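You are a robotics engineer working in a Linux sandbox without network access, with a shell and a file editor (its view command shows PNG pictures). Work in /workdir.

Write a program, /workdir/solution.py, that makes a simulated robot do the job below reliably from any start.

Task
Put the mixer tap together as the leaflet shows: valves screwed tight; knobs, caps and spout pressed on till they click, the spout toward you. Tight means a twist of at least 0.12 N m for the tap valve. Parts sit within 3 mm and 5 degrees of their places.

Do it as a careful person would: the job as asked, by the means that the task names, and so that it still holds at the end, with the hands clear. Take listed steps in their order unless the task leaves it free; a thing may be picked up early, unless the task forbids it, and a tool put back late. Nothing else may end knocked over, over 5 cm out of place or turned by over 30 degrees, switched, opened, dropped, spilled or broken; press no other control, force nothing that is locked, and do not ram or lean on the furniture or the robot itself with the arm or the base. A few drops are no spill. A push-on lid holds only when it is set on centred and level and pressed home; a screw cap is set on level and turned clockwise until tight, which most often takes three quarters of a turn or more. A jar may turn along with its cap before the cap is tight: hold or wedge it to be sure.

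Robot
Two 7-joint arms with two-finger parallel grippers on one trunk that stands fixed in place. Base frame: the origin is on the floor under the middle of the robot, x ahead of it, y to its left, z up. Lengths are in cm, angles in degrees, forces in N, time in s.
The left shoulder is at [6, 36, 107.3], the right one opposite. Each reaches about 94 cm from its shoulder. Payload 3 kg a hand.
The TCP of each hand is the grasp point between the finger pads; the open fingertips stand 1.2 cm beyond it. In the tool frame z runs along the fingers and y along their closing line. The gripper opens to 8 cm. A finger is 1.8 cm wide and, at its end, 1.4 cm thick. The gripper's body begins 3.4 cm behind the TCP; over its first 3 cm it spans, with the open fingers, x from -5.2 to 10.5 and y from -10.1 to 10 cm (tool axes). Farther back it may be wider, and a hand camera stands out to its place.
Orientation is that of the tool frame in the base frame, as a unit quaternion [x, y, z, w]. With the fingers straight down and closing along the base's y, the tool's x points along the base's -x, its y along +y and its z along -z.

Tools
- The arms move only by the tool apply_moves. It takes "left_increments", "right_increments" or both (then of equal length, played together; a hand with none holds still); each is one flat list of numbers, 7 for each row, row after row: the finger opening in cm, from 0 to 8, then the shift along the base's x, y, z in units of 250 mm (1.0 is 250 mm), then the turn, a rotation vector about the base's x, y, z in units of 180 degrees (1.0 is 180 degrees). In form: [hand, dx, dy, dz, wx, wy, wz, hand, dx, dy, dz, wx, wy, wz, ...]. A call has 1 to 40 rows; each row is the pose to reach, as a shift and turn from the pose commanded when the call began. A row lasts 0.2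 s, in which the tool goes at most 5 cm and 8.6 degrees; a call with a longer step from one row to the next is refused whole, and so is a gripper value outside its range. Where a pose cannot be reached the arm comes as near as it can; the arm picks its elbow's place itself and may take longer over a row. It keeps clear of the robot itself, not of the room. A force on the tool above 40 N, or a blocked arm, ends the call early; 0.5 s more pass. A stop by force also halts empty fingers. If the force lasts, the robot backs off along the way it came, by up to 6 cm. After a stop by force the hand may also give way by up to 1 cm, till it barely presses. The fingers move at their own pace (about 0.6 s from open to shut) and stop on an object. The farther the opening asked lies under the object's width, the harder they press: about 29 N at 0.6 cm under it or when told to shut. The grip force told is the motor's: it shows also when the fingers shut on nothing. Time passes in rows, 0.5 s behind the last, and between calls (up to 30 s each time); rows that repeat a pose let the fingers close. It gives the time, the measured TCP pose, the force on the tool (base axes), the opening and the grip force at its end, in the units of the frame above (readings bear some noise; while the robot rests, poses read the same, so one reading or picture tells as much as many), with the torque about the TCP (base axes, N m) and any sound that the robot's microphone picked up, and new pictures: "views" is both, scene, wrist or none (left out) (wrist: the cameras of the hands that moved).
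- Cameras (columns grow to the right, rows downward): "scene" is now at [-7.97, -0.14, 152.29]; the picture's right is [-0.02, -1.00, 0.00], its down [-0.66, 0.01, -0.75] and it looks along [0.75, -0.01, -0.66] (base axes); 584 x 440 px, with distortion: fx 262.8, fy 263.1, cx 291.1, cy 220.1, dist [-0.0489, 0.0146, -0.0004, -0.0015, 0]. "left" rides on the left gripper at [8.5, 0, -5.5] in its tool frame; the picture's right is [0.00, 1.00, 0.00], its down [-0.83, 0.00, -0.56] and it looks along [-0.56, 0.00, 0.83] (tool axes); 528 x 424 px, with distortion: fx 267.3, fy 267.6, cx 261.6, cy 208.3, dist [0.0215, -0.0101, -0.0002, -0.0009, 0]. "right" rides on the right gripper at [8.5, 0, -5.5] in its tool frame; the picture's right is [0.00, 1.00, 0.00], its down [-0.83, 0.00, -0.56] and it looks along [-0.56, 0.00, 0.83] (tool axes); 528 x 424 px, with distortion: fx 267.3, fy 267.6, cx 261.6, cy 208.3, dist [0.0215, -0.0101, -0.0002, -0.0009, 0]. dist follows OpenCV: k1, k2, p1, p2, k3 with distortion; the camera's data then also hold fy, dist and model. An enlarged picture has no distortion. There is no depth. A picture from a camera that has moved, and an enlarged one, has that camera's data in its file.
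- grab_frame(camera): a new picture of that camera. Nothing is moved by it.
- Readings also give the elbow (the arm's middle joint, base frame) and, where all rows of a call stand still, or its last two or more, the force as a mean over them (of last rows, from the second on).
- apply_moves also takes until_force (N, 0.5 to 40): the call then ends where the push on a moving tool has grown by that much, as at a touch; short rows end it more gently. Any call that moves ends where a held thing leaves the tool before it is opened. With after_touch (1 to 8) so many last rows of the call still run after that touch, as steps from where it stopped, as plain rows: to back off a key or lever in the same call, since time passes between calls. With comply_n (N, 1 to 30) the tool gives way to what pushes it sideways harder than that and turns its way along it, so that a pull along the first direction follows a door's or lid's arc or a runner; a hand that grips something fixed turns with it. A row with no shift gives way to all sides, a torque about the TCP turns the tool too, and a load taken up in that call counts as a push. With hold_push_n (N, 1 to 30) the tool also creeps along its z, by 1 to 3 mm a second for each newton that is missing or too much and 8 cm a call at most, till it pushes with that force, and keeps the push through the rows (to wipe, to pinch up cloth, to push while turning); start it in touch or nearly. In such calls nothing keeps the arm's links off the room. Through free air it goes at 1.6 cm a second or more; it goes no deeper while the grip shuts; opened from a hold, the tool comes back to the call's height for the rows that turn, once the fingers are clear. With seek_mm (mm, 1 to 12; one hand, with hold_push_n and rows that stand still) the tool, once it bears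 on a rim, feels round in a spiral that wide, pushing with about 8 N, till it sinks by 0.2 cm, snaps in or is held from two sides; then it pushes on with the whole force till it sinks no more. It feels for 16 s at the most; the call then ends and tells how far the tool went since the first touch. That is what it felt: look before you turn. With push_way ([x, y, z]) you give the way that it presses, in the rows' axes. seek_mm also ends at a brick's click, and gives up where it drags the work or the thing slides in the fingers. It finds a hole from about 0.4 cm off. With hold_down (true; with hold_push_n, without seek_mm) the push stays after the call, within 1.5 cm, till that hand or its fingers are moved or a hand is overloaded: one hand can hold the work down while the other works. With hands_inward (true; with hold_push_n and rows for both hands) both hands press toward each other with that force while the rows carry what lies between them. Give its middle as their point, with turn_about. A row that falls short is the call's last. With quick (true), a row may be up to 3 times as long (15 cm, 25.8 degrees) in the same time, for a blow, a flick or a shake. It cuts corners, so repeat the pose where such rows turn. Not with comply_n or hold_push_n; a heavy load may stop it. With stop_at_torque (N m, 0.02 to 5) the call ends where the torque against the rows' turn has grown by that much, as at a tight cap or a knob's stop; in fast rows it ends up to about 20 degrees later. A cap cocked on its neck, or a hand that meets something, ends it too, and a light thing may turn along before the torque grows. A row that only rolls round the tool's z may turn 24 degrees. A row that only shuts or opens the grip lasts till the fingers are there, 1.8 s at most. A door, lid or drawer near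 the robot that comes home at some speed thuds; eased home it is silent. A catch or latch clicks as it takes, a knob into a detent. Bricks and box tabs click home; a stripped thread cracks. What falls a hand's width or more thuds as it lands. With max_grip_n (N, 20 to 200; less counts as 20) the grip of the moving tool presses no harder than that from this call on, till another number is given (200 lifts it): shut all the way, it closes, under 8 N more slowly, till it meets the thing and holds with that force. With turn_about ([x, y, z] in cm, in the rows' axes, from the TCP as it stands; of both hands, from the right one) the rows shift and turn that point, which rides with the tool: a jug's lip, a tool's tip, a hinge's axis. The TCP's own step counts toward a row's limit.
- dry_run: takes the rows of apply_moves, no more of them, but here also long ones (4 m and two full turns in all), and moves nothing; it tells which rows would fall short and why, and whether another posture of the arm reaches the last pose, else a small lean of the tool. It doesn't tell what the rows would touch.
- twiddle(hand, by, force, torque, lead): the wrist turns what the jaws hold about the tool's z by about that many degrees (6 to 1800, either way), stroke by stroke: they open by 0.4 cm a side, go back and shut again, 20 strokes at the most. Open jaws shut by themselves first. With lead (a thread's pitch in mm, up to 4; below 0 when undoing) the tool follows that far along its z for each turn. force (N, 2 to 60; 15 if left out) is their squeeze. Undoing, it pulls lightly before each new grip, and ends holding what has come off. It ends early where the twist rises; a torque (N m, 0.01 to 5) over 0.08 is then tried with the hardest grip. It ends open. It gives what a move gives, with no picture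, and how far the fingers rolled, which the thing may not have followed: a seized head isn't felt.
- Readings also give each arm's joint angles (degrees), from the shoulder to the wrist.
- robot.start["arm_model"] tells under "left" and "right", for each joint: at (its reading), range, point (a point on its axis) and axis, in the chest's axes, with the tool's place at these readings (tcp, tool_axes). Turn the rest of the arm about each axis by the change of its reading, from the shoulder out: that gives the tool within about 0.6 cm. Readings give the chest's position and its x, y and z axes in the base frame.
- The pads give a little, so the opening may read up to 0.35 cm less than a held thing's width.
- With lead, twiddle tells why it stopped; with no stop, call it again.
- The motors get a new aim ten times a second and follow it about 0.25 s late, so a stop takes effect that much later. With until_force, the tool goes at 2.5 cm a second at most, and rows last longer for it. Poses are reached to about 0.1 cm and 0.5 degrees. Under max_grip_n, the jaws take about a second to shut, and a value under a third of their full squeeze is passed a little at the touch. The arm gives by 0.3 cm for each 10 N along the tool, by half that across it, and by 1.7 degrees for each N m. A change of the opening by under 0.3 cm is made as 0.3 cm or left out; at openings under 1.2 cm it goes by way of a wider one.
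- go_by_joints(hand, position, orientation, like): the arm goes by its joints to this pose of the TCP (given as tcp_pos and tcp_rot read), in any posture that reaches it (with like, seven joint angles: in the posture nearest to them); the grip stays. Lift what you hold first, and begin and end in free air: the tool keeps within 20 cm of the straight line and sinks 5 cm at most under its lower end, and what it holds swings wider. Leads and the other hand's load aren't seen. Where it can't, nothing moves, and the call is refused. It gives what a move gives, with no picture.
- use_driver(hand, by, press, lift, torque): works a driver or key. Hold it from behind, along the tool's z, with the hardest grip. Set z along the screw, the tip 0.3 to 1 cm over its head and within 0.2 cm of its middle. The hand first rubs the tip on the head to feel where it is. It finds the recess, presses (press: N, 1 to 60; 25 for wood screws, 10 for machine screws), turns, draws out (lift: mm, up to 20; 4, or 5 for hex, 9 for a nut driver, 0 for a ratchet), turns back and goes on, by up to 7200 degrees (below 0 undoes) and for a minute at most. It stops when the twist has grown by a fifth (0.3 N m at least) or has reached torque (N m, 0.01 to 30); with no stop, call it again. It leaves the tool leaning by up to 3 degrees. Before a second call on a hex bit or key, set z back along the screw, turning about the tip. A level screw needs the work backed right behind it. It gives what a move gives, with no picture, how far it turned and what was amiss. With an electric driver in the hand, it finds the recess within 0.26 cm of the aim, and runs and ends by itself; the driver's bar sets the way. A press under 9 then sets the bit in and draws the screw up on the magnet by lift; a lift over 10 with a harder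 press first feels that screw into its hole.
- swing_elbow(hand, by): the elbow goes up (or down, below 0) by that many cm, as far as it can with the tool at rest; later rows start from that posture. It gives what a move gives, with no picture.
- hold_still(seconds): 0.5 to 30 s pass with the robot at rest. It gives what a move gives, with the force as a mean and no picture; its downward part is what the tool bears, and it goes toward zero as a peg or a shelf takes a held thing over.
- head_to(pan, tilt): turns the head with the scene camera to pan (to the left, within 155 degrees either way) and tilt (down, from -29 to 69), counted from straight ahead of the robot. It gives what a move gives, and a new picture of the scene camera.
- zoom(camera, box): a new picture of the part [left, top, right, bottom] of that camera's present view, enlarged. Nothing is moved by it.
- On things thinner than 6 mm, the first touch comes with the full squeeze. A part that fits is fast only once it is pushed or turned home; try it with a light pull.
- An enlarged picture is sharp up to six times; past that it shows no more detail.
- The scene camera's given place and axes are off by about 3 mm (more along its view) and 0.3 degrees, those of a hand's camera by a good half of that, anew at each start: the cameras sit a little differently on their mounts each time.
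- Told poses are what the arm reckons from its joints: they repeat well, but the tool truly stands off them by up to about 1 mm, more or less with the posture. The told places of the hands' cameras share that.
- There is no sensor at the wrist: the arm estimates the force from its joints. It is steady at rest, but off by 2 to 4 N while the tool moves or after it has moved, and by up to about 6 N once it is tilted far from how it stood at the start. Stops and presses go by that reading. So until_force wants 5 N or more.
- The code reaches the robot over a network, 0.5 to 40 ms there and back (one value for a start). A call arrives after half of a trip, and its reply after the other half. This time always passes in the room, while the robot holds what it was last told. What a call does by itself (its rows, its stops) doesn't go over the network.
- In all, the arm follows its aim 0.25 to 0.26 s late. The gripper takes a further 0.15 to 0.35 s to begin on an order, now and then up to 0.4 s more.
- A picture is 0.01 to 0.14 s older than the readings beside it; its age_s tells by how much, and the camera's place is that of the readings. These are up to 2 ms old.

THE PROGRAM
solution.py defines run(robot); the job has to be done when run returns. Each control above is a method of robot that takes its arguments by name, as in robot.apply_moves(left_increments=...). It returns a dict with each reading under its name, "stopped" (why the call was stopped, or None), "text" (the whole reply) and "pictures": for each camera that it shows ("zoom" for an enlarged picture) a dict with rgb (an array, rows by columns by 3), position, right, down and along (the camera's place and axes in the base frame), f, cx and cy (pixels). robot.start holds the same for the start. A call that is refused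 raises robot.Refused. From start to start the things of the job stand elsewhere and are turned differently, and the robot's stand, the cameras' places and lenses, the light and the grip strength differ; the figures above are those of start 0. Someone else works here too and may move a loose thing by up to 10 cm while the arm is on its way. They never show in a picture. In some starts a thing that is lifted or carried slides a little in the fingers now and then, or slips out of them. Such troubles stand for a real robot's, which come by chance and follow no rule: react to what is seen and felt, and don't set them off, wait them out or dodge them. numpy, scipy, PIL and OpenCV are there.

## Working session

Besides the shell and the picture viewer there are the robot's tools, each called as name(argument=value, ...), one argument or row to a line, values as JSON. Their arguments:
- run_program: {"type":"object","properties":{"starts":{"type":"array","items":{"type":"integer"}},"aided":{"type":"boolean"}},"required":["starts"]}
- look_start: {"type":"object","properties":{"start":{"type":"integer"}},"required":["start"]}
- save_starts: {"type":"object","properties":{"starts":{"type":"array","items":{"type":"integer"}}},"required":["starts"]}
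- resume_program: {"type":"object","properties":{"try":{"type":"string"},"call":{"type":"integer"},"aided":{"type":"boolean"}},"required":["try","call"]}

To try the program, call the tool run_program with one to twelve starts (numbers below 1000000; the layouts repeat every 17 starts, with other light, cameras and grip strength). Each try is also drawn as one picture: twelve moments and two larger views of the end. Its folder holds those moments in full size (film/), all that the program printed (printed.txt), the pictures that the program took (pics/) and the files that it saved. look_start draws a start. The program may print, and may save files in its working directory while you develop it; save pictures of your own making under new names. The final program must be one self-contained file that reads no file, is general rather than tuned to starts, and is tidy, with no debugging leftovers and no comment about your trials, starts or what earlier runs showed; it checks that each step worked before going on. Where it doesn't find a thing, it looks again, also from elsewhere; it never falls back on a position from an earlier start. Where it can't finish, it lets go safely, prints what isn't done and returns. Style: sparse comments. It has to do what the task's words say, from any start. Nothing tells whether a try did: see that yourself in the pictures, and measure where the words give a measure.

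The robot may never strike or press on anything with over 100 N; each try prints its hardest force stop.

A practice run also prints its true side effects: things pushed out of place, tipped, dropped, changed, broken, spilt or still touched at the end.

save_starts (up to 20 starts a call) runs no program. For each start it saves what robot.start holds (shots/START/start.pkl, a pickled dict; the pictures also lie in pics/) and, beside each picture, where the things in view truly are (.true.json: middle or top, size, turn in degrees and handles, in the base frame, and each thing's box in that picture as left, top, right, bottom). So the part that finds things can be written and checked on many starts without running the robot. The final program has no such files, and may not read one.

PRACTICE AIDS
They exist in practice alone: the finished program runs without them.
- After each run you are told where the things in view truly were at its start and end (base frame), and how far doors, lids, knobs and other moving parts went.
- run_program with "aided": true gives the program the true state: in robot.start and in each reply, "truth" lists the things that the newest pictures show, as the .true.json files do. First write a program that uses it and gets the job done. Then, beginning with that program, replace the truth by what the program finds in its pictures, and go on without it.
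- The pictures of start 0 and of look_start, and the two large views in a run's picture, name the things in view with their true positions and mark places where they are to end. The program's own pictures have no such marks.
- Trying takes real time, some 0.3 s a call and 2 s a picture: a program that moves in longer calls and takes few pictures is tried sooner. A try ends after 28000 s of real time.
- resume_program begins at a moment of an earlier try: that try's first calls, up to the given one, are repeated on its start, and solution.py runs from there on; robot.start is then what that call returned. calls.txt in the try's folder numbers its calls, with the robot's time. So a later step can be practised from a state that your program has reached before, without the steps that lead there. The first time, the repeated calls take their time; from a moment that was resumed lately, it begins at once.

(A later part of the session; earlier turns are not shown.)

```bash
cd /workdir && cat src/25_parts.py src/27_find.py src/30_arm.py src/35_room.py
```

```text
# ---------------------------------------------------------------- the kit
# Heights count from a part's foot, and on the tap and the rack from the table.

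BOARD, BODY, SIDE, CENTRE, LIP = 3.0, 5.6, 7.42, 9.84, 0.3
SPREAD, DOTS = 7.6, 3.7
RACK, RIDGE, SOCKET, SOCKET_FLOOR = 1.4, 2.2, 3.3, 1.2


def post(radius, height):
    return Solid((0, -height), (radius, -height, 0), (radius, -0.09), (radius - 0.09, 0), (1.1, 0),
                 (1.1, LIP), (1.045, LIP), (0.96, 0.14), (0.96, -1.3, 0), (0, -1.3))


def seat(side):
    """The middle of a post's shoulder in the tap's axes: x to the back, y to the red side."""
    return np.array([0, side * SPREAD, SIDE if side else CENTRE])


def dot(side):
    return np.array([-DOTS, side * SPREAD, BOARD])


SIDE_POST, CENTRE_POST = post(1.6, SIDE - BODY), post(1.5, CENTRE - BODY)
DOT = Solid((0, 0), (0.65, 0, 0), (0.65, 0.02), (0, 0.02))
TAP = Group((seat(0), CENTRE_POST), *((seat(s), SIDE_POST) for s in (1, -1)), *((dot(s), DOT) for s in (1, -1)),
            (0 * Z, Blocks([((-4.7, -11.4, 0), (4.7, 11.4, BOARD - 0.02)), ((-2.4, -9, 0), (2.4, 9, BODY - 0.1))])))
SPOUT_SOCKET = Solid((0, RACK - SOCKET_FLOOR), (2.2, RACK - SOCKET_FLOOR), (2.2, SOCKET - SOCKET_FLOOR),
                     (0, SOCKET - SOCKET_FLOOR))
SPOUT_STAND = Solid((0, RACK), (2.2, RACK), (2.2, SOCKET), (1.5, SOCKET), (1.5, 4.48), (0.95, 4.95), (0.89, 4.96, 0),
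                    (0.89, 11, 0), (0, 11))


def spread(pts, count):
    """So many of the points, each as far as can be from those before it."""
    chosen, gap = [], np.linalg.norm(pts - pts.mean(0), axis=1)
    for _ in range(count):
        chosen.append(pts[np.argmax(gap)])
        gap = np.minimum(gap, np.linalg.norm(pts - chosen[-1], axis=1))
    return np.array(chosen)


class Kind:
    """A sort of part. tips: the fingertips' height on it in a grip from above; holds: the pads' from the side."""

    def __init__(self, name, colour, tips, holds, shape):
        self.name, self.colour, self.tips, self.holds, self.shape = name, colour, tips, holds, shape
        self.skin = shape.skin()
        self.soft = colour == "black"
        self.middle = shape.middle
        self.size = np.linalg.norm(self.skin - self.middle, axis=1).max()

    def patch(self, rest):
        """Points that show the part's colour; chrome mirrors the table except where it faces up."""
        height = self.skin @ rest.r[2]
        if self.colour == "grey":
            return spread(self.skin[height > height.max() - (1.3 if self is SPOUT else 0.45)], 130)
        return spread(self.skin[self.skin[:, 2] > (0.45 if self is JUMPER else 0.15)], 130)

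    def laid(self, rot):
        """The pose in this orientation with the middle over the origin and the lowest point on the table."""
        return Pose([*-(rot @ self.middle)[:2], -(self.skin @ rot[2]).min()], rot)

    def rests(self):
        """The poses in which it can lie on a table, the most upright first."""
        if self is SPOUT:
            return [self.laid(turn(Y, 93) @ turn(Z, a)) for a in (90, -90)]
        hull = cv2.approxPolyDP(cv2.convexHull(self.shape.section().astype(np.float32)), 0.03, True)[:, 0].astype(float)
        weight = np.array([0, np.average(self.skin[:, 2], weights=np.hypot(*self.skin[:, :2].T))])
        poses = []
        for a, b in zip(hull, np.roll(hull, -1, 0)):
            along = unit(b - a)
            up = unit(weight - a - along * ((weight - a) @ along))
            if norm(b - a) > 0.55 and 0 < (weight - a) @ along < norm(b - a) and up[0] < 1e-3:
                rot = turn(Y, angle(np.array([up[0], 0, up[1]]), Z))
                poses.append(Pose([-(rot @ self.middle)[0], 0, -a @ up], rot))
        return sorted((p for p in poses if not self.two_ended or p.axis[2] > -0.5), key=lambda p: -p.axis[2])

    @property
    def two_ended(self):
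        return self is INSERT or self.shape is O_RING

    def rest_near(self, tilt):
        return min(self.rests, key=lambda rest: abs(angle(rest.axis, Z) - tilt))

    @property
    def usual_rest(self):
        return self.rest_near(108 if self is VALVE else 0)


O_RING = Solid((1.15, 0.1), (1.24, 0), (1.41, 0), (1.51, 0.1), (1.51, 0.3), (1.41, 0.4), (1.24, 0.4), (1.15, 0.3))
BUTTON = Solid((0, 0), (0.89, 0, 0), (0.97, 0.09), (0.97, 0.68, 0), (1.3, 0.68), (1.3, 1.29), (1.1, 1.5), (0, 1.5))

INSERT = Kind("flow insert", "green", 0.8, (1.5, 1.8), Solid(
    (0, 0), (0.79, 0), (0.88, 0.09), (0.88, 1.51), (0.79, 1.6), (0, 1.6)))
COLLAR = Kind("spout collar", "grey", 0.2, (0.2,), Solid(
    (1.56, 0, 0), (2.3, 0), (2.3, 0.7), (2.0, 1.3), (1.56, 1.3)))
JUMPER = Kind("washer jumper", "brass", 1.6, (0.1,), Solid(
    (0, 0), (0.79, 0, 0), (0.855, 0.065), (0.855, 0.4), (0.855, 0.65), (0.3, 0.65, 0), (0.3, 2.83), (0.23, 2.9),
    (0, 2.9)))
SEAL = Kind("valve seal", "black", 0.03, (), O_RING)
RING = Kind("spout ring", "white", 0.03, (), O_RING)
VALVE = Kind("tap valve", "brass", 3.1, (2.08,), Nut(
    2.2, 1.06, 2.3, (0, 1.5), (0.37, 1.5, 0), (0.37, 0.2), (0.55, 0), (0.82, 0), (0.92, 0.1, 0), (0.92, 0.85),
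    (1.5, 0.85), (1.5, 1.06), (0.7, 1.06, 0), (0.7, 2.3), (0.7, 2.88, 0), (0.63, 2.95), (0.4, 2.95, 0),
    (0.4, 4.4), (0.3, 4.5), (0, 4.5)))
SHROUD = Kind("valve shroud", "grey", 2.0, (0.7, 1.4), Solid(
    (1.9, 0, 0), (2.1, 0), (1.985, 3.85), (1.795, 4.2), (0.765, 4.2), (0.765, 4.1, 0), (1.8, 4.0, 0)))
KNOB = Kind("tap knob", "grey", 0.9, (0.4, 1.0), Solid(
    (0, 1.2), (0.43, 1.2, 0), (0.43, 0.15), (0.58, 0), (2.0, 0), (2.22, 0.35, 0), (2.22, 2.65, 0), (2.0, 3.1),
    (1.135, 3.1), (1.03, 3.0), (1.03, 2.5, 0), (0, 2.5)))
RED_CAP = Kind("red index cap", "red", 0.72, (0.6,), BUTTON)
BLUE_CAP = Kind("blue index cap", "blue", 0.72, (0.6,), BUTTON)
SPOUT = Kind("swan-neck spout", "grey", 12.5, (5.5,), SwanNeck(
    0.89, 10.0, 4.5, 7.7, (0, 0), (0.7, 0, 0), (0.9, 0.25), (0.9, 2.1, 0), (1.5, 2.1), (1.5, 3.28), (0.95, 3.75),
    (0, 3.75)))
CAPS = RED_CAP, BLUE_CAP
KIT = [INSERT, COLLAR, JUMPER, JUMPER, SEAL, SEAL, RING, VALVE, VALVE,
       SHROUD, SHROUD, KNOB, KNOB, RED_CAP, BLUE_CAP, SPOUT]
# ---------------------------------------------------------------- finding things

def circle(radius, count=12):
    return radius * np.array([heading(a) for a in np.arange(count) * 360 / count])


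def find_tap(view):
    """The tap's pose from the brass mouths of its side posts and the dots beside them, or None."""
    mask = cv2.morphologyEx(view.paint("brass").astype(np.uint8), cv2.MORPH_CLOSE, np.ones((7, 7), np.uint8))
    _, _, stats, _ = cv2.connectedComponentsWithStats(mask)
    stats = stats[1:][np.argsort(-stats[1:, 4])[:20]]
    mouths = view.on_level(stats[:, :2] + stats[:, 2:4] / 2, view.pos[2] - 1) - view.pos
    best = 0.3, None
    for (left, wide), (right, _) in itertools.permutations(zip(mouths, stats[:, 2]), 2):
        drop = 2 * SPREAD / max(norm(left - right), 1e-6)
        pose = Pose(view.pos + drop * (left + right) / 2 - (SIDE + LIP) * Z, turn(Z, bearing(left - right) - 90))
        if not 45 < pose.p[2] < 105 or not 1.2 < wide / view.scale(view.pos + drop * left) < 3.2:
            continue
        marks = [view.painted(colour, pose.apply(dot(side) + grid(1, 1, 0, step=0.25)))
                 for colour, side in (("red", 1), ("blue", -1))]
        if max(marks) > 0.08:
            sight = unit(pose.p - view.pos)
            poses = [pose @ Pose(0 * Z, turn(Z, a)) + d * sight for a in (-1.5, 0, 1.5) for d in (-2, 0, 2)]
            _, pose = search([view], TAP, poses, grid(0.5, 0.5, 0, step=0.1), 0.1)
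            best = max(best, refine([view], TAP, pose, [3, 3, 3, 0, 0, 3], reaches=(4, 3, 2)), key=lambda b: b[0])
    return best[1]


def colour_fit(view, colour, pts, shifts=np.zeros((1, 3))):
    """For each shift, a bonus for the colour being on the points and not around them."""
    inside = view.painted(colour, shifts[:, None] + pts[:45])
    if colour in ("grey", "white"):
        return 0.1 * (inside - 0.7)
    middle = pts.mean(0)
    across = frame(view.pos - middle)[:, :2]
    cells = grid(3.2, 3.2, step=0.4)
    gap = np.linalg.norm(cells[:, None] - (pts - middle) @ across, axis=2).min(1)
    halo = middle + cells[(gap > 0.45) & (gap < 1.3)] @ across.T
    return 0.6 * (inside - 0.7) - 1.5 * view.painted(colour, shifts[:, None] + halo)


def scan(view, shape, colour, patch, rests, spots):
    """Fitted (merit, pose) of a shape that rests over one of the spots, the best first."""
    least = 0.3 if colour in ("grey", "white") else 0.45
    spots = spots[view.inside(view.project(spots), 5)]
    spots = spots[view.painted(colour, spots[:, None] + np.vstack([r.apply(patch[:12]) for r in rests[::4]])) > 0.15]
    spots = spots[view.painted("wood", spots[:, None] + circle(shape.radius + 1)) > 0.3]
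    spots = spots[~view.blocked(spots + rests[0].apply(patch.mean(0)))]
    found = []
    for rest in rests:
        near = spots[view.painted(colour, spots[:, None] + rest.apply(patch[:45])) > least]
        blocks = np.unique(near[:, :2] // 3, axis=0, return_inverse=True)[1].ravel()
        for block in set(blocks):
            here = near[blocks == block]
            pose = rest + here.mean(0)
            shifts = (here[:, None] - here.mean(0) + grid(0.13, 0.13, 0, step=0.13)).reshape(-1, 3)
            found.append(search([view], shape, [pose], shifts, 0.09, colour_fit(view, colour, pose.apply(patch), shifts)))
    fitted = []
    for merit, pose in sorted(found, key=lambda f: -f[0]):
        if merit > 0.17 and len(fitted) < 6 and all(norm(pose.p - p.p) > 2.5 for _, p in fitted):
            if shown_share(view, shape, pose) > 0.5:
                support, pose = settle([view], shape, pose, 0.2, (3, 2, 2))
                merit = support * shown_share(view, shape, pose) + colour_fit(view, colour, pose.apply(patch))[0]
                fitted.append((merit, pose))
    return sorted(fitted, key=lambda f: -f[0])


def shown_share(view, shape, pose):
    """One if the view shows most of the shape's edges, less if it doesn't."""
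    whole = len(shape.edges(pose.local(view.pos), 0.4)[0])
    return min(1.0, len(outline(view, shape, pose, 0.4)[0]) / (0.8 * whole + 1e-9))


def settle(views, shape, pose, span, reaches=(6, 4, 3, 2), lift=0.05):
    """Fits a shape that rests on something level and lies within span of the pose."""
    rolls = range(0, 60, 12) if isinstance(shape, Nut) else (0,)
    turns = (0,) if angle(pose.axis, Z) % 177 < 3 and not isinstance(shape, SwanNeck) else (-6, 0, 6)
    poses = [about(pose, pose.apply(shape.middle), turn(Z, a) @ turn(pose.axis, roll)) for a in turns for roll in rolls]
    step = max(0.04, span / 22)
    _, pose = search(views, shape, poses, grid(span, span, 0, step=step), step)
    return refine(views, shape, pose, [1, 1, lift, 0, 0, 8], reaches=reaches)


def turned(rest, step=12):
    """A resting pose in all the headings that look different."""
    return [Pose(0 * Z, turn(Z, a)) @ rest for a in (range(0, 360, step) if abs(rest.axis[2]) < 0.99 else (0,))]


def find_racked_spout(view, spots):
    found = []
    for _, stand in scan(view, SPOUT_STAND, "grey", circle(1.2, 12) + 4.7 * Z, [Pose(0 * Z)], spots)[:3]:
        poses = [Pose(stand.p + SOCKET_FLOOR * Z, turn(Z, a) @ turn(Y, 2)) for a in range(0, 360, 5)]
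        _, pose = search([view], SPOUT.shape, poses, grid(0.1, 0.1, 0, step=0.1), 0.15)
        found.append(refine([view], SPOUT.shape, pose, [0.2, 0.2, 0.05, 2, 2, 8]))
    return found


def find_parts(view, kind, levels, fallen=False):
    """Where the picture shows a kind of part, as (merit, pose). levels: spots on the table, then on higher tops."""
    found = find_racked_spout(view, levels[0]) if kind is SPOUT else []
    tries = list(itertools.product(kind.rests, levels)) if fallen else []
    if kind.shape is O_RING:
        tries.append((Pose(RIDGE * Z), levels[0]))
    elif not fallen and kind is not SPOUT:
        tries.append((kind.usual_rest, levels[0]))
    for rest, spots in tries:
        found += scan(view, kind.shape, kind.colour, kind.patch(rest), turned(rest, 6 if kind is SPOUT else 12), spots)
    return sorted(found, key=lambda f: -f[0])


def locate(views, kind, rough, levels):
    """The support and pose of a part near a rough pose, whether it stands, lies or leans."""
    shape, middle = kind.shape, rough.apply(kind.middle)

    def judged(support, pose, trust=1.0):
        tint = np.mean([view.painted(kind.colour, pose.apply(kind.patch(pose))) for view in views])
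        return trust * support * np.mean([shown_share(v, shape, pose) for v in views]) * min(1, tint / 0.4), pose

    near = [spots[np.linalg.norm((spots - middle)[:, :2], axis=1) < 2.2 + 4.5 * (kind is SPOUT)] for spots in levels]
    poses = [rough] + [pose for view in views for _, pose in find_parts(view, kind, near, True)[:4]]
    fits = [judged(*settle(views, shape, pose, 0.6)) for pose in poses]
    support, rough = max(fits, key=lambda fit: fit[0])
    if support < 0.5:
        middle, shifts = rough.apply(kind.middle), grid(1.2, 1.2, 0.8, step=0.2) + 0.5 * Z
        if kind is SPOUT:
            poses, shifts = [about(rough, middle, from_rotvec(w)) for w in grid(36, 36, 0, step=12)], 2 * shifts
        else:
            axes = spread(unit(grid(3.5, 3.5, 3.5, step=1)), 130)
            poses = [Pose(middle - rot @ kind.middle, rot) for rot in map(frame, axes)]
        coarse = sorted((search(views, shape, [p], shifts, 0.15, spacing=0.5) for p in poses), key=lambda f: -f[0])
        fits += [judged(*refine(views, shape, pose, [1, 1, 1, 15, 15, 15], reaches=(16, 12, 8, 6, 4, 3, 2)), 0.85)
                 for _, pose in coarse[:8]]
    support, pose = max(fits, key=lambda fit: fit[0])
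    if kind.two_ended and pose.axis[2] < -0.5:
        pose = pose @ Pose(shape.top * Z, turn(Y, 180))
    return support, pose
# ---------------------------------------------------------------- kinematics

UNDERSIDE = 6.2 * unit(np.vstack([-Z, circle(1, 7) - 1.7 * Z, circle(1, 12) - 0.6 * Z, circle(1, 14)]))


def spin(axes, radians):
    """Rotation matrices about unit axes, for arrays of either."""
    k = np.cross(np.eye(3), np.asarray(axes, float)[..., None, :])
    a = np.asarray(radians, float)[..., None, None]
    return np.eye(3) + np.sin(a) * k + (1 - np.cos(a)) * (k @ k)


def swing(a, b):
    """The shortest rotation that takes direction a to direction b."""
    axis = np.cross(a, b)
    return turn(unit(axis) if norm(axis) > 1e-9 else frame(a)[:, 0], angle(a, b))


def twist(first, second):
    """The roll about the tool's z between two orientations."""
    return bearing((swing(first[:, 2], second[:, 2]) @ first).T @ second[:, 0])


class Arm:
    """Forward and inverse kinematics of one arm, for many poses at once."""

    def __init__(self, start, name):
        model = start["arm_model"][name]
        chest, origin = np.array(start["chest axes"], float), np.array(start["chest position"], float)
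        self.home = np.array(model["at"], float)
        self.points = origin + np.array(model["point"]) @ chest
        self.axes = unit(np.array(model["axis"]) @ chest)
        self.tcp = origin + np.array(model["tcp"]) @ chest
        self.tool = Rotation.from_matrix((np.array(model["tool_axes"]) @ chest).T).as_matrix()
        self.shoulder = self.points[1]
        self.inward = -np.sign(self.shoulder[1] * self.axes[5, 1])
        self.low, self.high = (np.array(model["range"], float) + [5, -5]).T
        self.low[3] = 34

    def forward(self, q):
        steps = spin(self.axes, np.radians(q - self.home))
        rot, shift = np.tile(np.eye(3), (len(q), 1, 1)), np.zeros((len(q), 3))
        points, axes = [], []
        for i in range(7):
            points.append(rot @ self.points[i] + shift)
            axes.append(rot @ self.axes[i])
            rot = rot @ steps[:, i]
            shift = points[-1] - rot @ self.points[i]
        return rot @ self.tcp + shift, rot @ self.tool, np.stack(points, 1), np.stack(axes, 1)

    def guess(self, pos, rot):
        wrist = pos - 20 * rot[:, :, 2] - self.shoulder
        q = np.tile([0.0, 20, 0, 95, 0, 65, 0], (len(pos), 1))
        q[:, 0] = np.degrees(np.arctan2(wrist[:, 1], wrist[:, 0])) * self.axes[0, 2]
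        _, now, _, axes = self.forward(q)
        bent = spin(unit(np.cross(now[:, :, 2], rot[:, :, 2])),
                    np.arccos(np.clip((now[:, :, 2] * rot[:, :, 2]).sum(1), -1, 1))) @ now
        roll = np.degrees(np.arctan2((np.cross(bent[:, :, 0], rot[:, :, 0]) * rot[:, :, 2]).sum(1),
                                     (bent[:, :, 0] * rot[:, :, 0]).sum(1)))
        middle = (self.low[6] + self.high[6]) / 2
        q[:, 6] = middle + wrap(roll * np.sign((axes[:, 6] * now[:, :, 2]).sum(1)) - middle)
        return q

    def solve(self, pos, rot, q=None):
        """Joint angles for each pose, and whether the pose is reached."""
        q = np.clip(self.guess(pos, rot) if q is None else q, self.low, self.high)
        for i in range(36):
            now, tool, points, axes = self.forward(q)
            miss = np.hstack([(pos - now) / 30,
                              Rotation.from_matrix(rot @ tool.transpose(0, 2, 1)).as_rotvec()])
            jac = np.concatenate([np.cross(axes, now[:, None] - points) / 30, axes], 2)
            free = np.ones_like(q)
            rest = np.radians(q) * [0, 0, -0.3, 0, -0.05, 0, 0] * (i < 24)
            for _ in range(2):
                j = jac * free[..., None]
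                left = miss - np.einsum("nj,njk->nk", rest, j)
                gram = j.transpose(0, 2, 1) @ j + 1e-3 * np.eye(6)
                step = rest * free + (j @ np.linalg.solve(gram, left[..., None]))[..., 0]
                free = free * ~(((q <= self.low) & (step < 0)) | ((q >= self.high) & (step > 0)))
            step /= np.maximum(1, np.abs(step).max(1, keepdims=True) / 0.35)
            q = np.clip(q + np.degrees(step), self.low, self.high)
        return q, np.abs(miss).max(1) < 0.002

    def overreach(self, pos, rot):
        """By how much each pose lies beyond the stretched arm."""
        flange, axis = pos - 20.7 * rot[:, :, 2] - self.shoulder, rot[:, :, 2]
        along = (flange * axis).sum(1)
        return np.hypot(along, np.linalg.norm(flange - along[:, None] * axis, axis=1) - 8.8) - 71.6

    def within_reach(self, pose, lowest):
        """The pose, lowered and drawn in as far as it takes to reach it."""
        spots = pose.p - np.outer(np.arange(0, max(pose.p[2] - lowest, 0) + 0.01, 0.5), Z)
        over = self.overreach(spots, np.tile(pose.r, (len(spots), 1, 1)))
        k = np.argmax(over <= max(over.min(), -1.5))
        return Pose(spots[k] - 1.2 * max(over[k], 0) * unit((pose.p - self.shoulder) * [1, 1, 0]), pose.r)

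    def links(self, q):
        """Points along the middle of the wrist and the forearm, then in the housing on its inner side."""
        tcp, tool, points, axes = self.forward(q)
        elbow, wrist, flange = points[:, 3], points[:, 5], tcp - 20.7 * tool[:, :, 2]
        forearm = [wrist + s * (elbow - wrist) + out * self.inward * axes[:, 5]
                   for s, out in ((0, 0), (0.2, 0), (0.4, 0), (0.7, 0), (0, 7), (0.2, 6), (0.4, 3))]
        return np.stack([flange, (flange + wrist) / 2] + forearm, 1)

    def room(self, q, relief, shift=0 * Z):
        return relief.gap((self.links(q)[:, :, None] + UNDERSIDE + shift).reshape(len(q), -1, 3))

    def roll_between(self, q0, q1):
        """The tool's roll, with its winding, on the way from one posture to another."""
        tools = self.forward(np.linspace(q0, q1, 9))[1]
        summed = sum(twist(a, b) for a, b in zip(tools, tools[1:]))
        return summed + wrap(twist(tools[0], tools[-1]) - summed)
# ---------------------------------------------------------------- clearance

class Gripper(Blocks):
    """The hand as boxes in the tool's axes, for a given opening."""
    FINGER = [((-0.9, 0, -0.6), (0.9, 1.42, 1.2)), ((-1, 0.6, -1.6), (1, 2.0, -0.6)),
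              ((-1.1, 0.6, -3.4), (1.1, 2.7, -1.6))]
    PALM = [((-2.0, -10.2, -5), (2.0, 10.2, -3.4)), ((-2.7, -10.4, -10), (2.7, 10.4, -5)),
            ((-5.2, -1.65, -8.6), (-2.7, 1.65, -3.95)), ((6.9, -1.4, -7.7), (10.5, 1.4, -4.0)),
            ((2.7, -0.8, -10), (7.5, 0.8, -7))]
    WRIST = [((-4.5, -2.6, -26), (4.5, 2.6, -10)), ((-3.2, -11, -17), (3.2, 11, -10))]

    def __init__(self, opening):
        right = np.array(self.FINGER) + opening / 2 * Y
        self.fingers = np.vstack([right, np.sort(right * [1, -1, 1], axis=1)])
        super().__init__(np.vstack([self.fingers, self.PALM[:2]]) + [[-0.03], [0.03]])

    def skin(self):
        return np.vstack([box_skin(self.fingers, 0.7), PALM_SKIN])


def box_gap(boxes, pts):
    low, high = np.asarray(boxes, float).transpose(1, 0, 2)[:, :, None]
    return float(np.linalg.norm(np.maximum(np.maximum(low - pts, pts - high), 0), axis=2).min())


def palm_gap(tool, pts):
    return box_gap(Gripper.PALM + Gripper.WRIST, tool.local(pts))


def box_skin(boxes, spacing):
    out = []
    for low, high in np.asarray(boxes, float):
        counts = np.ceil((high - low) / spacing).astype(int)
        cells = np.array(list(itertools.product(*[range(c + 1) for c in counts]))) / counts
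        out.append(low + (high - low) * cells[((cells == 0) | (cells == 1)).any(1)])
    return np.vstack(out)


PALM_SKIN = np.vstack([box_skin(Gripper.PALM, 1.0), box_skin(Gripper.WRIST, 2.0)])
FINE_FINGERS = box_skin(Gripper(0.01).fingers, 0.5)
FINE_SKIN = np.vstack([FINE_FINGERS, box_skin(Gripper.PALM, 0.45), box_skin(Gripper.WRIST, 1.5)])
FINE_SPREAD = np.pad(np.sign(FINE_FINGERS) * Y, ((0, len(FINE_SKIN) - len(FINE_FINGERS)), (0, 0)))


def cramp(room):
    """The cost of working with so little room."""
    return np.interp(room, [-2, -0.01, 0, 0.25, 0.5, 0.75, 1, 1.5, 2, 3], [400, 100, 40, 14, 6, 3, 1.6, 0.6, 0.2, 0])


class Relief:
    """A height map of all that stands on the table, which tells how much room a shape has."""
    CELL, ORIGIN, SIZE = 0.125, np.array([5.0, -85.0]), (1360, 1040)
    GAPS = (0.125, 0.25, 0.375, 0.5, 0.75, 1.0, 1.5, 2.0, 3.0)

    def __init__(self, table):
        self.table = table
        self.heights = np.zeros(self.SIZE, np.float32)
        self.layers = None

    def cells(self, pts):
        index = np.round((pts[..., :2] - self.ORIGIN) / self.CELL).astype(int)
        return np.clip(index[..., 1], 0, self.SIZE[0] - 1), np.clip(index[..., 0], 0, self.SIZE[1] - 1)

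    def add(self, pts):
        np.maximum.at(self.heights, self.cells(pts), pts[:, 2])
        self.layers = None

    def gap(self, pts):
        """For each row of points the gap to the relief, up to 3; below 0 if they meet."""
        if self.layers is None:
            self.layers = [cv2.morphologyEx(self.heights, cv2.MORPH_CLOSE, np.ones((5, 5), np.uint8))]
            for before, gap in zip((0,) + self.GAPS, self.GAPS):
                size = 2 * round((gap - before) / self.CELL) + 1
                disc = cv2.getStructuringElement(cv2.MORPH_ELLIPSE, (size, size))
                self.layers.append(cv2.dilate(self.layers[-1], disc) + 0.85 * (gap - before))
        cells, z = self.cells(pts), pts[..., 2]
        depth = np.maximum(np.maximum(self.layers[0][cells], self.table) - z, 0).sum(1)
        gaps = np.where(depth > 0, -0.02 - 0.05 * np.sqrt(depth), 0)
        free = np.flatnonzero(depth == 0)
        for gap, layer in zip(self.GAPS, self.layers[1:]):
            free = free[(z[free] > layer[cells[0][free], cells[1][free]]).all(1)]
            gaps[free] = gap
        return gaps

    def room(self, pos, rot, skin):
        """The gap for each pose of a hand, whose palm also keeps off the table."""
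        pts = pos[:, None] + skin @ rot.transpose(0, 2, 1)
        return np.minimum(self.gap(pts), np.where(skin[..., 2] < -3.3, pts[..., 2], np.inf).min(1) - self.table)


def clutter(view, tap, known):
    """A relief of whatever else stands on the table. known: points on the things that are accounted for."""
    relief, cell = Relief(tap.p[2]), 2 * Relief.CELL
    rows, cols = np.indices(np.array(Relief.SIZE) // 2)
    ground = np.dstack([np.dstack([cols, rows]) * cell + Relief.ORIGIN, np.full(rows.shape, relief.table)])

    def cells(pts):
        return tuple(index // 2 for index in relief.cells(pts))

    def morph(mask, operation, cm):
        size = 2 * round(cm / cell / 2) + 1
        return cv2.morphologyEx(mask, operation, cv2.getStructuringElement(cv2.MORPH_ELLIPSE, (size, size)))

    px = view.project(ground)
    colour = sample(view.log(2.0), px)
    warmth = colour[..., 0] - colour[..., 2]
    warm = warmth > 0.8 * np.median(warmth[cells(tap.apply(grid(12, 25, 0, step=1)))])
    ours, heights = np.zeros(rows.shape, np.uint8), np.zeros(rows.shape, np.float32)
    ours[cells(view.on_level(view.project(known), relief.table))] = 1
    ours = morph(ours, cv2.MORPH_DILATE, 2.5)
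    wood = sample(view.paint("wood"), px) > 0.5
    labels = cv2.connectedComponents(morph(ours | (wood & warm), cv2.MORPH_OPEN, 6))[1]
    level = tap.local(ground)[..., :2]
    low, high = np.percentile(level[(labels == max(labels[cells(tap.p)], 1)) & (ours == 0)], [0.4, 99.6], axis=0)
    table = ((level > low + [2, 0]) & (level < high)).all(2).astype(np.uint8)
    shown = morph((sample(view.rgb, px).max(2) > 0).astype(np.uint8), cv2.MORPH_ERODE, 1.5)
    other = morph(morph(1 - (ours | wood), cv2.MORPH_OPEN, 0.5), cv2.MORPH_CLOSE, 4)
    standing = other & morph(table, cv2.MORPH_ERODE, 5) & shown
    for height in range(2, 30, 2):
        heights[standing > 0] = relief.table + max(height, 6)
        standing &= other[cells(view.on_level(view.project(ground + height * Z), relief.table))]
        if height % 4 == 0 and height > 6:
            standing = morph(standing, cv2.MORPH_ERODE, 1)
    relief.heights = heights.repeat(2, 0).repeat(2, 1)
    return relief
```

```bash
cd /workdir && cat src/40_hand.py src/50_grips.py
```

```text
# ---------------------------------------------------------------- hands

DOWN, HIGH = np.diag([-1.0, 1.0, -1.0]), 110.0
CAMERA = Pose([8.5, 0, -5.5], unit(np.array([[0, 1, 0], [-0.827, 0, -0.562], [-0.562, 0, 0.827]])).T)


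class Trouble(Exception):
    """A step didn't work out."""


def pad_edges(opening):
    """The edges of the finger pads that the hand's camera sees."""
    pieces = []
    for side in (-1, 1):
        for a, b in (((0.87, 0.93, -0.5), (0.87, 0.93, 0.6)), ((0.87, 1.405, -0.5), (0.87, 1.405, 0.6)),
                     ((-0.87, 0.1, -0.59), (-0.87, 0.7, -0.59)), ((0.87, 0.1, -0.583), (0.87, 0.8, -0.583)),
                     ((0.75, 0.1, 1.02), (0.75, 1.1, 1.02))):
            pieces.append(segment(*((np.array([a, b]) + opening / 2 * Y) * [1, side, 1]), 0.07))
    return joined(pieces)


def zoom_box(pic, camera, point, half):
    """The part of a camera's plain picture that spans half cm around the point."""
    rows, cols = pic["rgb"].shape[:2]
    v = camera.local(point)
    depth = max(v[2], 1.0)
    size = np.clip(pic["f"] * half / depth / rows, 1 / 12, 0.5) * np.array([cols, rows])
    middle = np.clip(pic["f"] * v[:2] / depth + [pic["cx"], pic["cy"]], size, [cols, rows] - size)
    return [float(c) for c in np.concatenate([middle - size, middle + size])]


def rows_through(poses, step):
    """Poses no more than a row apart along straight lines through the given ones."""
    rows = []
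    for a, b in zip(poses, poses[1:]):
        w = rotvec(b.r @ a.r.T)
        count = int(np.ceil(max(1, norm(b.p - a.p) / step, norm(w) / 7.6)))
        rows += [Pose(a.p + s * (b.p - a.p), from_rotvec(s * w) @ a.r) for s in np.arange(1, count + 1) / count]
    return rows


class Hand:
    def __init__(self, robot, readings, name):
        self.robot, self.readings, self.name = robot, readings, name
        self.arm = Arm(robot.start, name)
        self.lens = robot.start["pictures"][name]
        self.mount = CAMERA
        self.grip = min(8.0, self.opening)
        self.load = None
        self.least_opening = self.height_error = 0.0
        self.clicked = self.cramped = self.dropped = False

    def reading(self, key):
        return np.array(self.readings[f"{self.name}_{key}"], float)

    @property
    def pose(self):
        rot = Rotation.from_quat(self.reading("tcp_rot")).as_matrix()
        return Pose(self.reading("tcp_pos") - self.height_error * Z, rot)

    @property
    def joints(self):
        return self.reading("joint angles")

    @property
    def opening(self):
        return float(self.reading("opening"))

    def call(self, control, **arguments):
        reply = getattr(self.robot, control)(**arguments)
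        self.readings.update(reply)
        if reply["stopped"] and "as was asked" not in reply["stopped"] or "heard" in reply["text"]: note("event", self.name, control, reply["stopped"], brief(reply), self.pose.p, self.opening)
        self.clicked |= bool(re.search(r"heard:.*(snap|click)", reply["text"]))
        self.dropped |= "left the tool" in reply["text"]
        return reply

    def take_on(self, thing, held):
        """Notes what the jaws have closed on, and its pose in the tool's axes."""
        self.load, self.dropped, thing.held = thing, False, held
        self.least_opening = 0.25 if thing.rough else max(0.25, self.opening - 0.55)

    def play(self, poses, **options):
        """Runs through the poses, one to a row."""
        while True:
            start, rows = self.pose, []
            for pose in poses[:40]:
                w = rotvec(pose.r @ start.r.T)
                if norm(w) > 150:
                    break
                rows.append([self.grip, *((pose.p - start.p) / 25), *(w / 180)])
            poses = poses[len(rows):]
            reply = self.call("apply_moves", **{f"{self.name}_increments": [float(v) for r in rows for v in r]},
                              **options)
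            if reply["stopped"] or not poses:
                return reply

    def line(self, goal, step=4.0, hold=1, **options):
        return self.play(rows_through([self.pose, goal], step) + [goal] * hold, **options)

    def jaws(self, opening, **options):
        self.grip = float(np.clip(opening, 0, 8))
        return self.call("apply_moves", **{f"{self.name}_increments": [self.grip, 0, 0, 0, 0, 0, 0] * 3}, **options)

    def ease(self, opening):
        """Narrows the jaws little by little."""
        self.grip = float(opening)
        steps = [*np.arange(opening, self.opening - 0.3, 0.4)[::-1], opening]
        self.call("apply_moves", **{f"{self.name}_increments": [float(v) for s in steps for v in (s, 0, 0, 0, 0, 0, 0)]})

    def shut(self, width):
        """Closes gently at first, since a quick touch flips a rubber seal."""
        if self.opening > width + 1.6:
            self.ease(width + 0.3)
        if self.jaws(0, max_grip_n=20)["stopped"]:
            self.jaws(0)
        self.jaws(0, max_grip_n=200)

    def descend(self, goal, force, step=2.0):
        """Goes straight down on the goal, unless it meets something."""
        drop = self.pose.p[2] - goal.p[2]
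        heights = np.linspace(drop, 0, int(np.ceil(max(drop, 0.01) / step)) + 1)[1:]
        return self.play([goal + h * Z for h in (*heights, 0)], until_force=force)

    def land(self, goal):
        """Goes down on the goal, slowly at the end, and eases off if the fingertips rest on something."""
        rows = [goal + h * Z for h in (2, 1, 0.5, 0.25, 0.1, 0, 0)]
        if not self.play(rows, until_force=12)["stopped"] and self.pose.p[2] > goal.p[2] + 0.1:
            self.line(self.pose + (self.pose.p[2] - goal.p[2]) * Z)

    def route(self, goal, posture):
        """An odd number of poses that sweep round the shoulder from the hand to the goal."""
        start, shoulder = self.pose, self.arm.shoulder
        roll = self.arm.roll_between(self.joints, posture)
        lean = rotvec(swing(start.axis, goal.axis))
        roll += wrap(twist(start.r, goal.r) - roll)
        ends = np.array([[bearing(p - shoulder), norm((p - shoulder)[:2]), p[2]] for p in (start.p, goal.p)])
        length = np.hypot(np.radians(np.ptp(ends[:, 0])) * ends[:, 1].max(), np.ptp(ends[:, 1]))
        rows = int(np.ceil(max(1, length / self.stride, np.hypot(roll, norm(lean)) / 7.4)))
        sweep = []
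        for s in np.linspace(0, 1, 2 * rows + 1):
            way, radius, height = ends[0] + s * (ends[1] - ends[0])
            rot = from_rotvec(s * lean) @ start.r @ turn(Z, s * roll)
            sweep.append(Pose([*(shoulder + radius * heading(way))[:2], height], rot))
        return sweep

    @property
    def stride(self):
        return 3.0 if self.load else 3.9

    def skin(self):
        skin = Gripper(max(self.opening, self.grip)).skin()
        return skin if self.load is None else np.vstack([skin, self.load.held.apply(self.load.kind.skin[::3])])

    def rate(self, poses, opening, relief, hover=6.0, arm_only=False):
        """The cost of each tool pose in room, strain and turning; infinite out of reach."""
        pos, rot = np.array([p.p for p in poses]), np.array([p.r for p in poses])
        cost = np.full(len(poses), np.inf)
        near = np.flatnonzero(self.arm.overreach(pos, rot) < 0.5)
        if len(near):
            q, reached = self.arm.solve(pos[near], rot[near])
            near, q = near[reached], q[reached]
        if len(near):
            high, reached = self.arm.solve(pos[near] + hover * Z, rot[near], q)
            near, q, high = near[reached], q[reached], high[reached]
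        if len(near):
            spare = np.minimum(np.minimum(q, high) - self.arm.low, self.arm.high - np.maximum(q, high))
            strain = (np.maximum(0, 1 - spare / 14) ** 2) @ [4, 4, 4, 3, 4, 4, 6] + (q[:, 2] / 30) ** 2
            turning = np.abs(q[:, 6] - self.joints[6]) / 300
            room = self.arm.room(q, relief)
            if not arm_only:
                room = np.minimum(room, relief.room(pos[near], rot[near], Gripper(opening).skin()))
            cost[near] = strain + turning + cramp(room)
        return cost

    def plot(self, goal, relief):
        """The lowest sweep to the goal that clears the relief, and the postures along it."""
        posture, reached = self.arm.solve(goal.p[None], goal.r[None])
        if not reached[0]:
            raise Trouble(f"out of the {self.name} arm's reach")
        sweep = self.route(goal, posture[0])
        levels = (min if self.load else max)(goal.p[2], self.pose.p[2]) + np.array([0, 2, 4, 6, 8, 11, 14, 19, 25])
        guess, options = np.linspace(self.joints, posture[0], len(sweep)).repeat(len(levels), 0), []
        for drawn_in in (False, True):
            poses = [self.arm.within_reach(Pose([*s.p[:2], level], s.r), level if drawn_in else s.p[2])
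                     for s in sweep for level in levels]
            pos, rot = np.array([p.p for p in poses]), np.array([p.r for p in poses])
            q = self.arm.solve(pos, rot, guess)[0]
            room = np.minimum(relief.room(pos, rot, self.skin()), self.arm.room(q, relief)).reshape(len(sweep), -1)
            lowest = np.argmax(room >= np.minimum(room.max(1, keepdims=True), 1.5 if len(sweep) > 3 else 0.5), axis=1)
            chosen = [i * len(levels) + lowest[max(i - 2, 0):i + 3].max() for i in range(0, len(sweep), 2)]
            options.append((room[1:-1].max(1).min(), [poses[i] for i in chosen], q[chosen]))
            if options[-1][0] >= 1:
                break
        room, poses, q = max(options, key=lambda option: option[0])
        if room <= 0:
            raise Trouble(f"no free way for the {self.name} hand")
        return poses, q

    def follow(self, sweep, goal):
        rows = rows_through([self.pose, self.pose, *sweep, goal, goal], self.stride + 0.3)
        reply = self.play(rows)
        if reply["stopped"] or not self.at(goal, 1):
            note("travel", brief(reply), self.pose.p - goal.p, self.joints)
            if not (self.load and reply["stopped"]):
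                last = np.argmin([norm(row.p - self.pose.p) + norm(row.r - self.pose.r) * 20 for row in rows])
                self.play(rows_through([self.pose, *rows[last::-1]], 4.2))
            self.cramped = not reply["stopped"]
            raise Trouble(f"the {self.name} hand didn't get there")

    def fly(self, goal, relief):
        """Goes by the joints, high over everything, to above the goal. This also puts the elbow back up."""
        ends = [self.arm.within_reach(Pose([*p.p[:2], max(p.p[2], HIGH)], p.r), HIGH - 3) for p in (self.pose, goal)]
        if not self.at(ends[0], 3):
            self.play(rows_through([self.pose, *self.plot(ends[0], relief)[0], ends[0]], 4.2))
        posture, reached = self.arm.solve(ends[1].p[None], ends[1].r[None])
        q = np.linspace(self.joints, posture[0], 30)
        pos, rot = self.arm.forward(q)[:2]
        room = min(relief.room(pos, rot, self.skin()).min(), self.arm.room(q, relief).min())
        note("fly", self.name, reached[0], room, self.joints.round(), posture[0].round())
        if reached[0] and room >= 2:
            if abs(self.opening - self.grip) > 0.5 and not self.load:
                self.jaws(self.grip)
            with contextlib.suppress(self.robot.Refused):
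                self.call("go_by_joints", hand=self.name, position=ends[1].p.tolist(),
                          orientation=Rotation.from_matrix(ends[1].r).as_quat().tolist(), like=posture[0].tolist())
                self.cramped = False
                note("flown", self.joints.round())

    def travel(self, goal, relief):
        """Goes to the goal. A sweep with the upper arm upright would twist the shoulder, so it goes by the joints."""
        sweep, q = self.plot(goal, relief)
        singular = np.abs(q[:, 1]).min() < 10 < np.ptp(q[:, 0] + q[:, 2])
        if self.cramped or self.droop > (50 if self.load else 20) or singular and not self.load:
            self.fly(goal, relief)
            sweep, q = self.plot(goal, relief)
        self.follow(sweep, goal)

    @property
    def droop(self):
        """How far the elbow has swung from where the plans expect it."""
        return abs(self.joints[2] - self.arm.solve(self.pose.p[None], self.pose.r[None])[0][0, 2])

    def mind_forearm(self, goal, relief):
        if self.arm.room(self.joints[None], relief, goal.p - self.pose.p)[0] < 0.75 and self.droop > 8:
            self.cramped = True
            raise Trouble(f"the {self.name} forearm hangs too low")

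    def at(self, goal, within):
        return norm(self.pose.p - goal.p) < within and norm(rotvec(self.pose.r @ goal.r.T)) < 3

    def seek(self):
        """Feels a jammed part into its hole."""
        reply = self.line(self.pose, hold=2, hold_push_n=9, seek_mm=2, push_way=[0, 0, -1])
        note("seek", brief(reply), self.pose.p, self.reading("wrist_force"))

    def press(self):
        """Pushes straight down, harder and harder; tells whether a part clicked."""
        for force in (18, 26, 30):
            if not self.clicked:
                reply = self.line(self.pose, hold=11, hold_push_n=force, push_way=[0, 0, -1], comply_n=4)
                note("press", force, brief(reply), self.pose.p, self.reading("wrist_force"))
        return self.clicked

    def look(self, point, half):
        tool = self.pose
        camera = tool @ self.mount
        reply = self.robot.zoom(camera=self.name, box=zoom_box(self.lens, camera, point, half))
        view = View(reply["pictures"]["zoom"])
        view.pos, view.axes = camera.p, camera.r.T
        view.screens = [(tool, Gripper(self.opening))]
        return view

    def calibrate(self):
        """Finds how the camera sits on its mount from the pads, which it sees at two openings."""
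        shots = []
        for opening, sides in ((7.0, (-1, 1)), (2.0, (0,))):
            self.jaws(opening)
            self.jaws(opening)
            for side in sides:
                view = self.look(self.pose.apply([0.1, side * (opening / 2 + 0.6), 0.15]), 1.5 if side else 2.2)
                view.pos, view.axes = CAMERA.p, CAMERA.r.T
                pts, tangents = pad_edges(self.opening)
                shown = view.inside(view.project(pts))
                shots.append((view, pts[shown], tangents[shown]))
        shifts = grid(0.6, 0.6, 0.6, step=0.04)
        votes = sum(view.support(pts[::3], tangents[::3], 5, shifts).sum(1) for view, pts, tangents in shots)
        x = np.concatenate([shifts[np.argmax(votes)], np.zeros(3)])
        items = [(view, lambda y, p=pts, t=tangents: (Pose(y[:3], from_rotvec(y[3:])).apply(p), t))
                 for view, pts, tangents in shots]
        for reach in (12, 8, 5, 3, 3, 2):
            x = polish(items, x, [1, 1, 1, 0.2, 0.01, 0.2], reach)
        self.mount = Pose(x[:3], from_rotvec(x[3:])).inverse() @ CAMERA
        note("mount", self.name, x, pics=[(v, m(x)[0]) for v, m in items])
# ---------------------------------------------------------------- grips

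PAD = np.array([0, 0, 0.3])
TIPS = np.array([[-0.85, 0, 1.2], [0.85, 0, 1.2]])


class Grip:
    """The tool's pose in a part's axes. A rough grip is only good for setting the part down elsewhere."""

    def __init__(self, kind, pose, cost=0.0, rough=False):
        self.pose, self.cost, self.rough = pose, cost, rough
        pts = pose.local(kind.skin)
        between = (np.abs(pts - PAD)[:, ::2] < 0.9).all(1)
        self.width = 2 * np.abs(pts[between, 1]).max(initial=0)
        self.wide = self.width + 1.3
        self.tilt = angle(pose.axis, -Z)


def centred(kind, held):
    """A part's pose in the tool's axes once the pads have squared it up."""
    height = (PAD - held.p) @ held.axis
    axis, y = unit(held.axis * [1, 0, 1]), Y * (1 if held.r[1, 1] >= 0 else -1)
    foot = (held.p + height * held.axis) * [1, 0, 1] - height * axis
    if kind is SPOUT and abs(held.r[1, 1]) < 0.95:
        return Pose(foot, swing(held.axis, axis) @ held.r)
    return Pose(foot, np.column_stack([np.cross(y, axis), y, axis]))


def grip_at(point, rot, anchor=PAD):
    return Pose(point - rot @ anchor, rot)


def from_above(tips, tilt):
    """The tool's pose over the origin with the lowest edge of its fingertips at a height."""
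    rot = turn(Y, tilt) @ DOWN
    corner = np.array([-0.8 * np.sign(tilt), 0, 1.2])
    anchor = np.array([-0.45 * np.clip(tilt / 20, -1, 1), 0, 0.75])
    return grip_at((tips + (rot @ (anchor - corner))[2]) * Z, rot, anchor)


def end_grips(kind, base, tips):
    tilts = (0,) if kind is VALVE else (0, 6, -6, 12, -12, 20, -20, 27, 34, 41)
    return [Grip(kind, base @ from_above(tips, t), (abs(t) / (7 if kind.soft else 14)) ** 1.5) for t in tilts]


def spout_grips():
    """Grips on the arch and on the riser; those in which the arch hides the foot from the camera cost more."""
    shape, grips = SPOUT.shape, []
    arch = shape.rise * Z + shape.bend * (X - turn(Y, 32) @ X)
    for tilt, flip in itertools.product((0, 8, -8, 16, -16, 25, -25), (0, 180)):
        grips.append(Grip(SPOUT, grip_at(arch, turn(Y, tilt) @ turn(Z, flip) @ DOWN), abs(tilt) / 12 + 14 * bool(flip)))
    for height, tilt, flip in itertools.product((6, 8), (45, 60, 80), (0, 180)):
        grips.append(Grip(SPOUT, grip_at(height * Z, turn(Y, -tilt) @ turn(Z, flip) @ DOWN), 14))
    return grips


@functools.cache
def top_grips(kind):
    """Grips on a part that stands the right way up."""
    grips = spout_grips() if kind is SPOUT else end_grips(kind, Pose(0 * Z), kind.tips)
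    return [g for g in grips if palm_gap(g.pose, kind.skin) > 0.3]


def side_grips(kind, pose):
    """Grips across a part that lies on its side. The insert goes straight in from these; others change hands."""
    floor, grips = pose.apply(kind.skin)[:, 2].min() + 0.13, []
    leans = (-10, -20, -30, -40) if kind is INSERT else (0, 9, 18, 30, 42)
    for hold, flip, lean in itertools.product(kind.holds, (0, 180), leans):
        rot = turn(Z, bearing(pose.r[2])) @ turn(Y, 90 + lean) @ turn(Z, flip) @ DOWN
        tool = grip_at((hold + max(lean, 0) / 55) * Z, rot, 0.5 * Z)
        steep, lowest = -(pose @ tool).axis[2], (pose @ tool).apply(TIPS)[:, 2].min()
        if steep > 0.7:
            back = max(floor - lowest, 0) / steep
            grips.append(Grip(kind, tool + -back * tool.axis, abs(lean) / (5 if kind is VALVE else 15) + 4 * back))
    return grips


def on_side(kind, pose):
    return abs(pose.axis[2]) < 0.94 and kind.shape is not O_RING


def leaning(kind, pose):
    return kind.shape is O_RING and abs(pose.axis[2]) < 0.99


def resting(kind, pose):
    """The same pose; a turned part that lies or leans gets its y level and its x upward."""
    if kind is SPOUT or not (on_side(kind, pose) or leaning(kind, pose)):
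        return pose
    y = unit(np.cross(pose.axis, Z))
    return Pose(pose.p, np.column_stack([np.cross(y, pose.axis), y, pose.axis]))


def grips_on(kind, pose):
    if on_side(kind, pose):
        return side_grips(kind, pose)
    top = kind.shape.top
    return top_grips(kind) if pose.axis[2] > 0 else end_grips(kind, Pose(top * Z, turn(Y, 180)), max(0.15, top - 2.2))


def upright(pose):
    return angle(pose.axis, Z) < 20


def spins(kind, pose):
    """The turns about a part's axis under which one grip can be had."""
    if kind is SPOUT or on_side(kind, pose):
        return [Pose(0 * Z)]
    return [Pose(0 * Z, turn(Z, a)) for a in range(0, 360, 180 if leaning(kind, pose) else 15)]


def hand_gap(first, second):
    """The room between two hands that hold a part with these grips, open or shut."""
    gaps = []
    for slack in (0, 1.3):
        pts = first.pose.local(second.pose.apply(Gripper(second.width + slack).skin()))
        fingers, palm = pts[:-len(PALM_SKIN)], pts[-len(PALM_SKIN):]
        boxes = Gripper(first.width + slack).fingers
        gaps += [box_gap(Gripper.PALM + Gripper.WRIST, pts), box_gap(boxes, palm), 8 * box_gap(boxes, fingers)]
    return min(gaps)
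```

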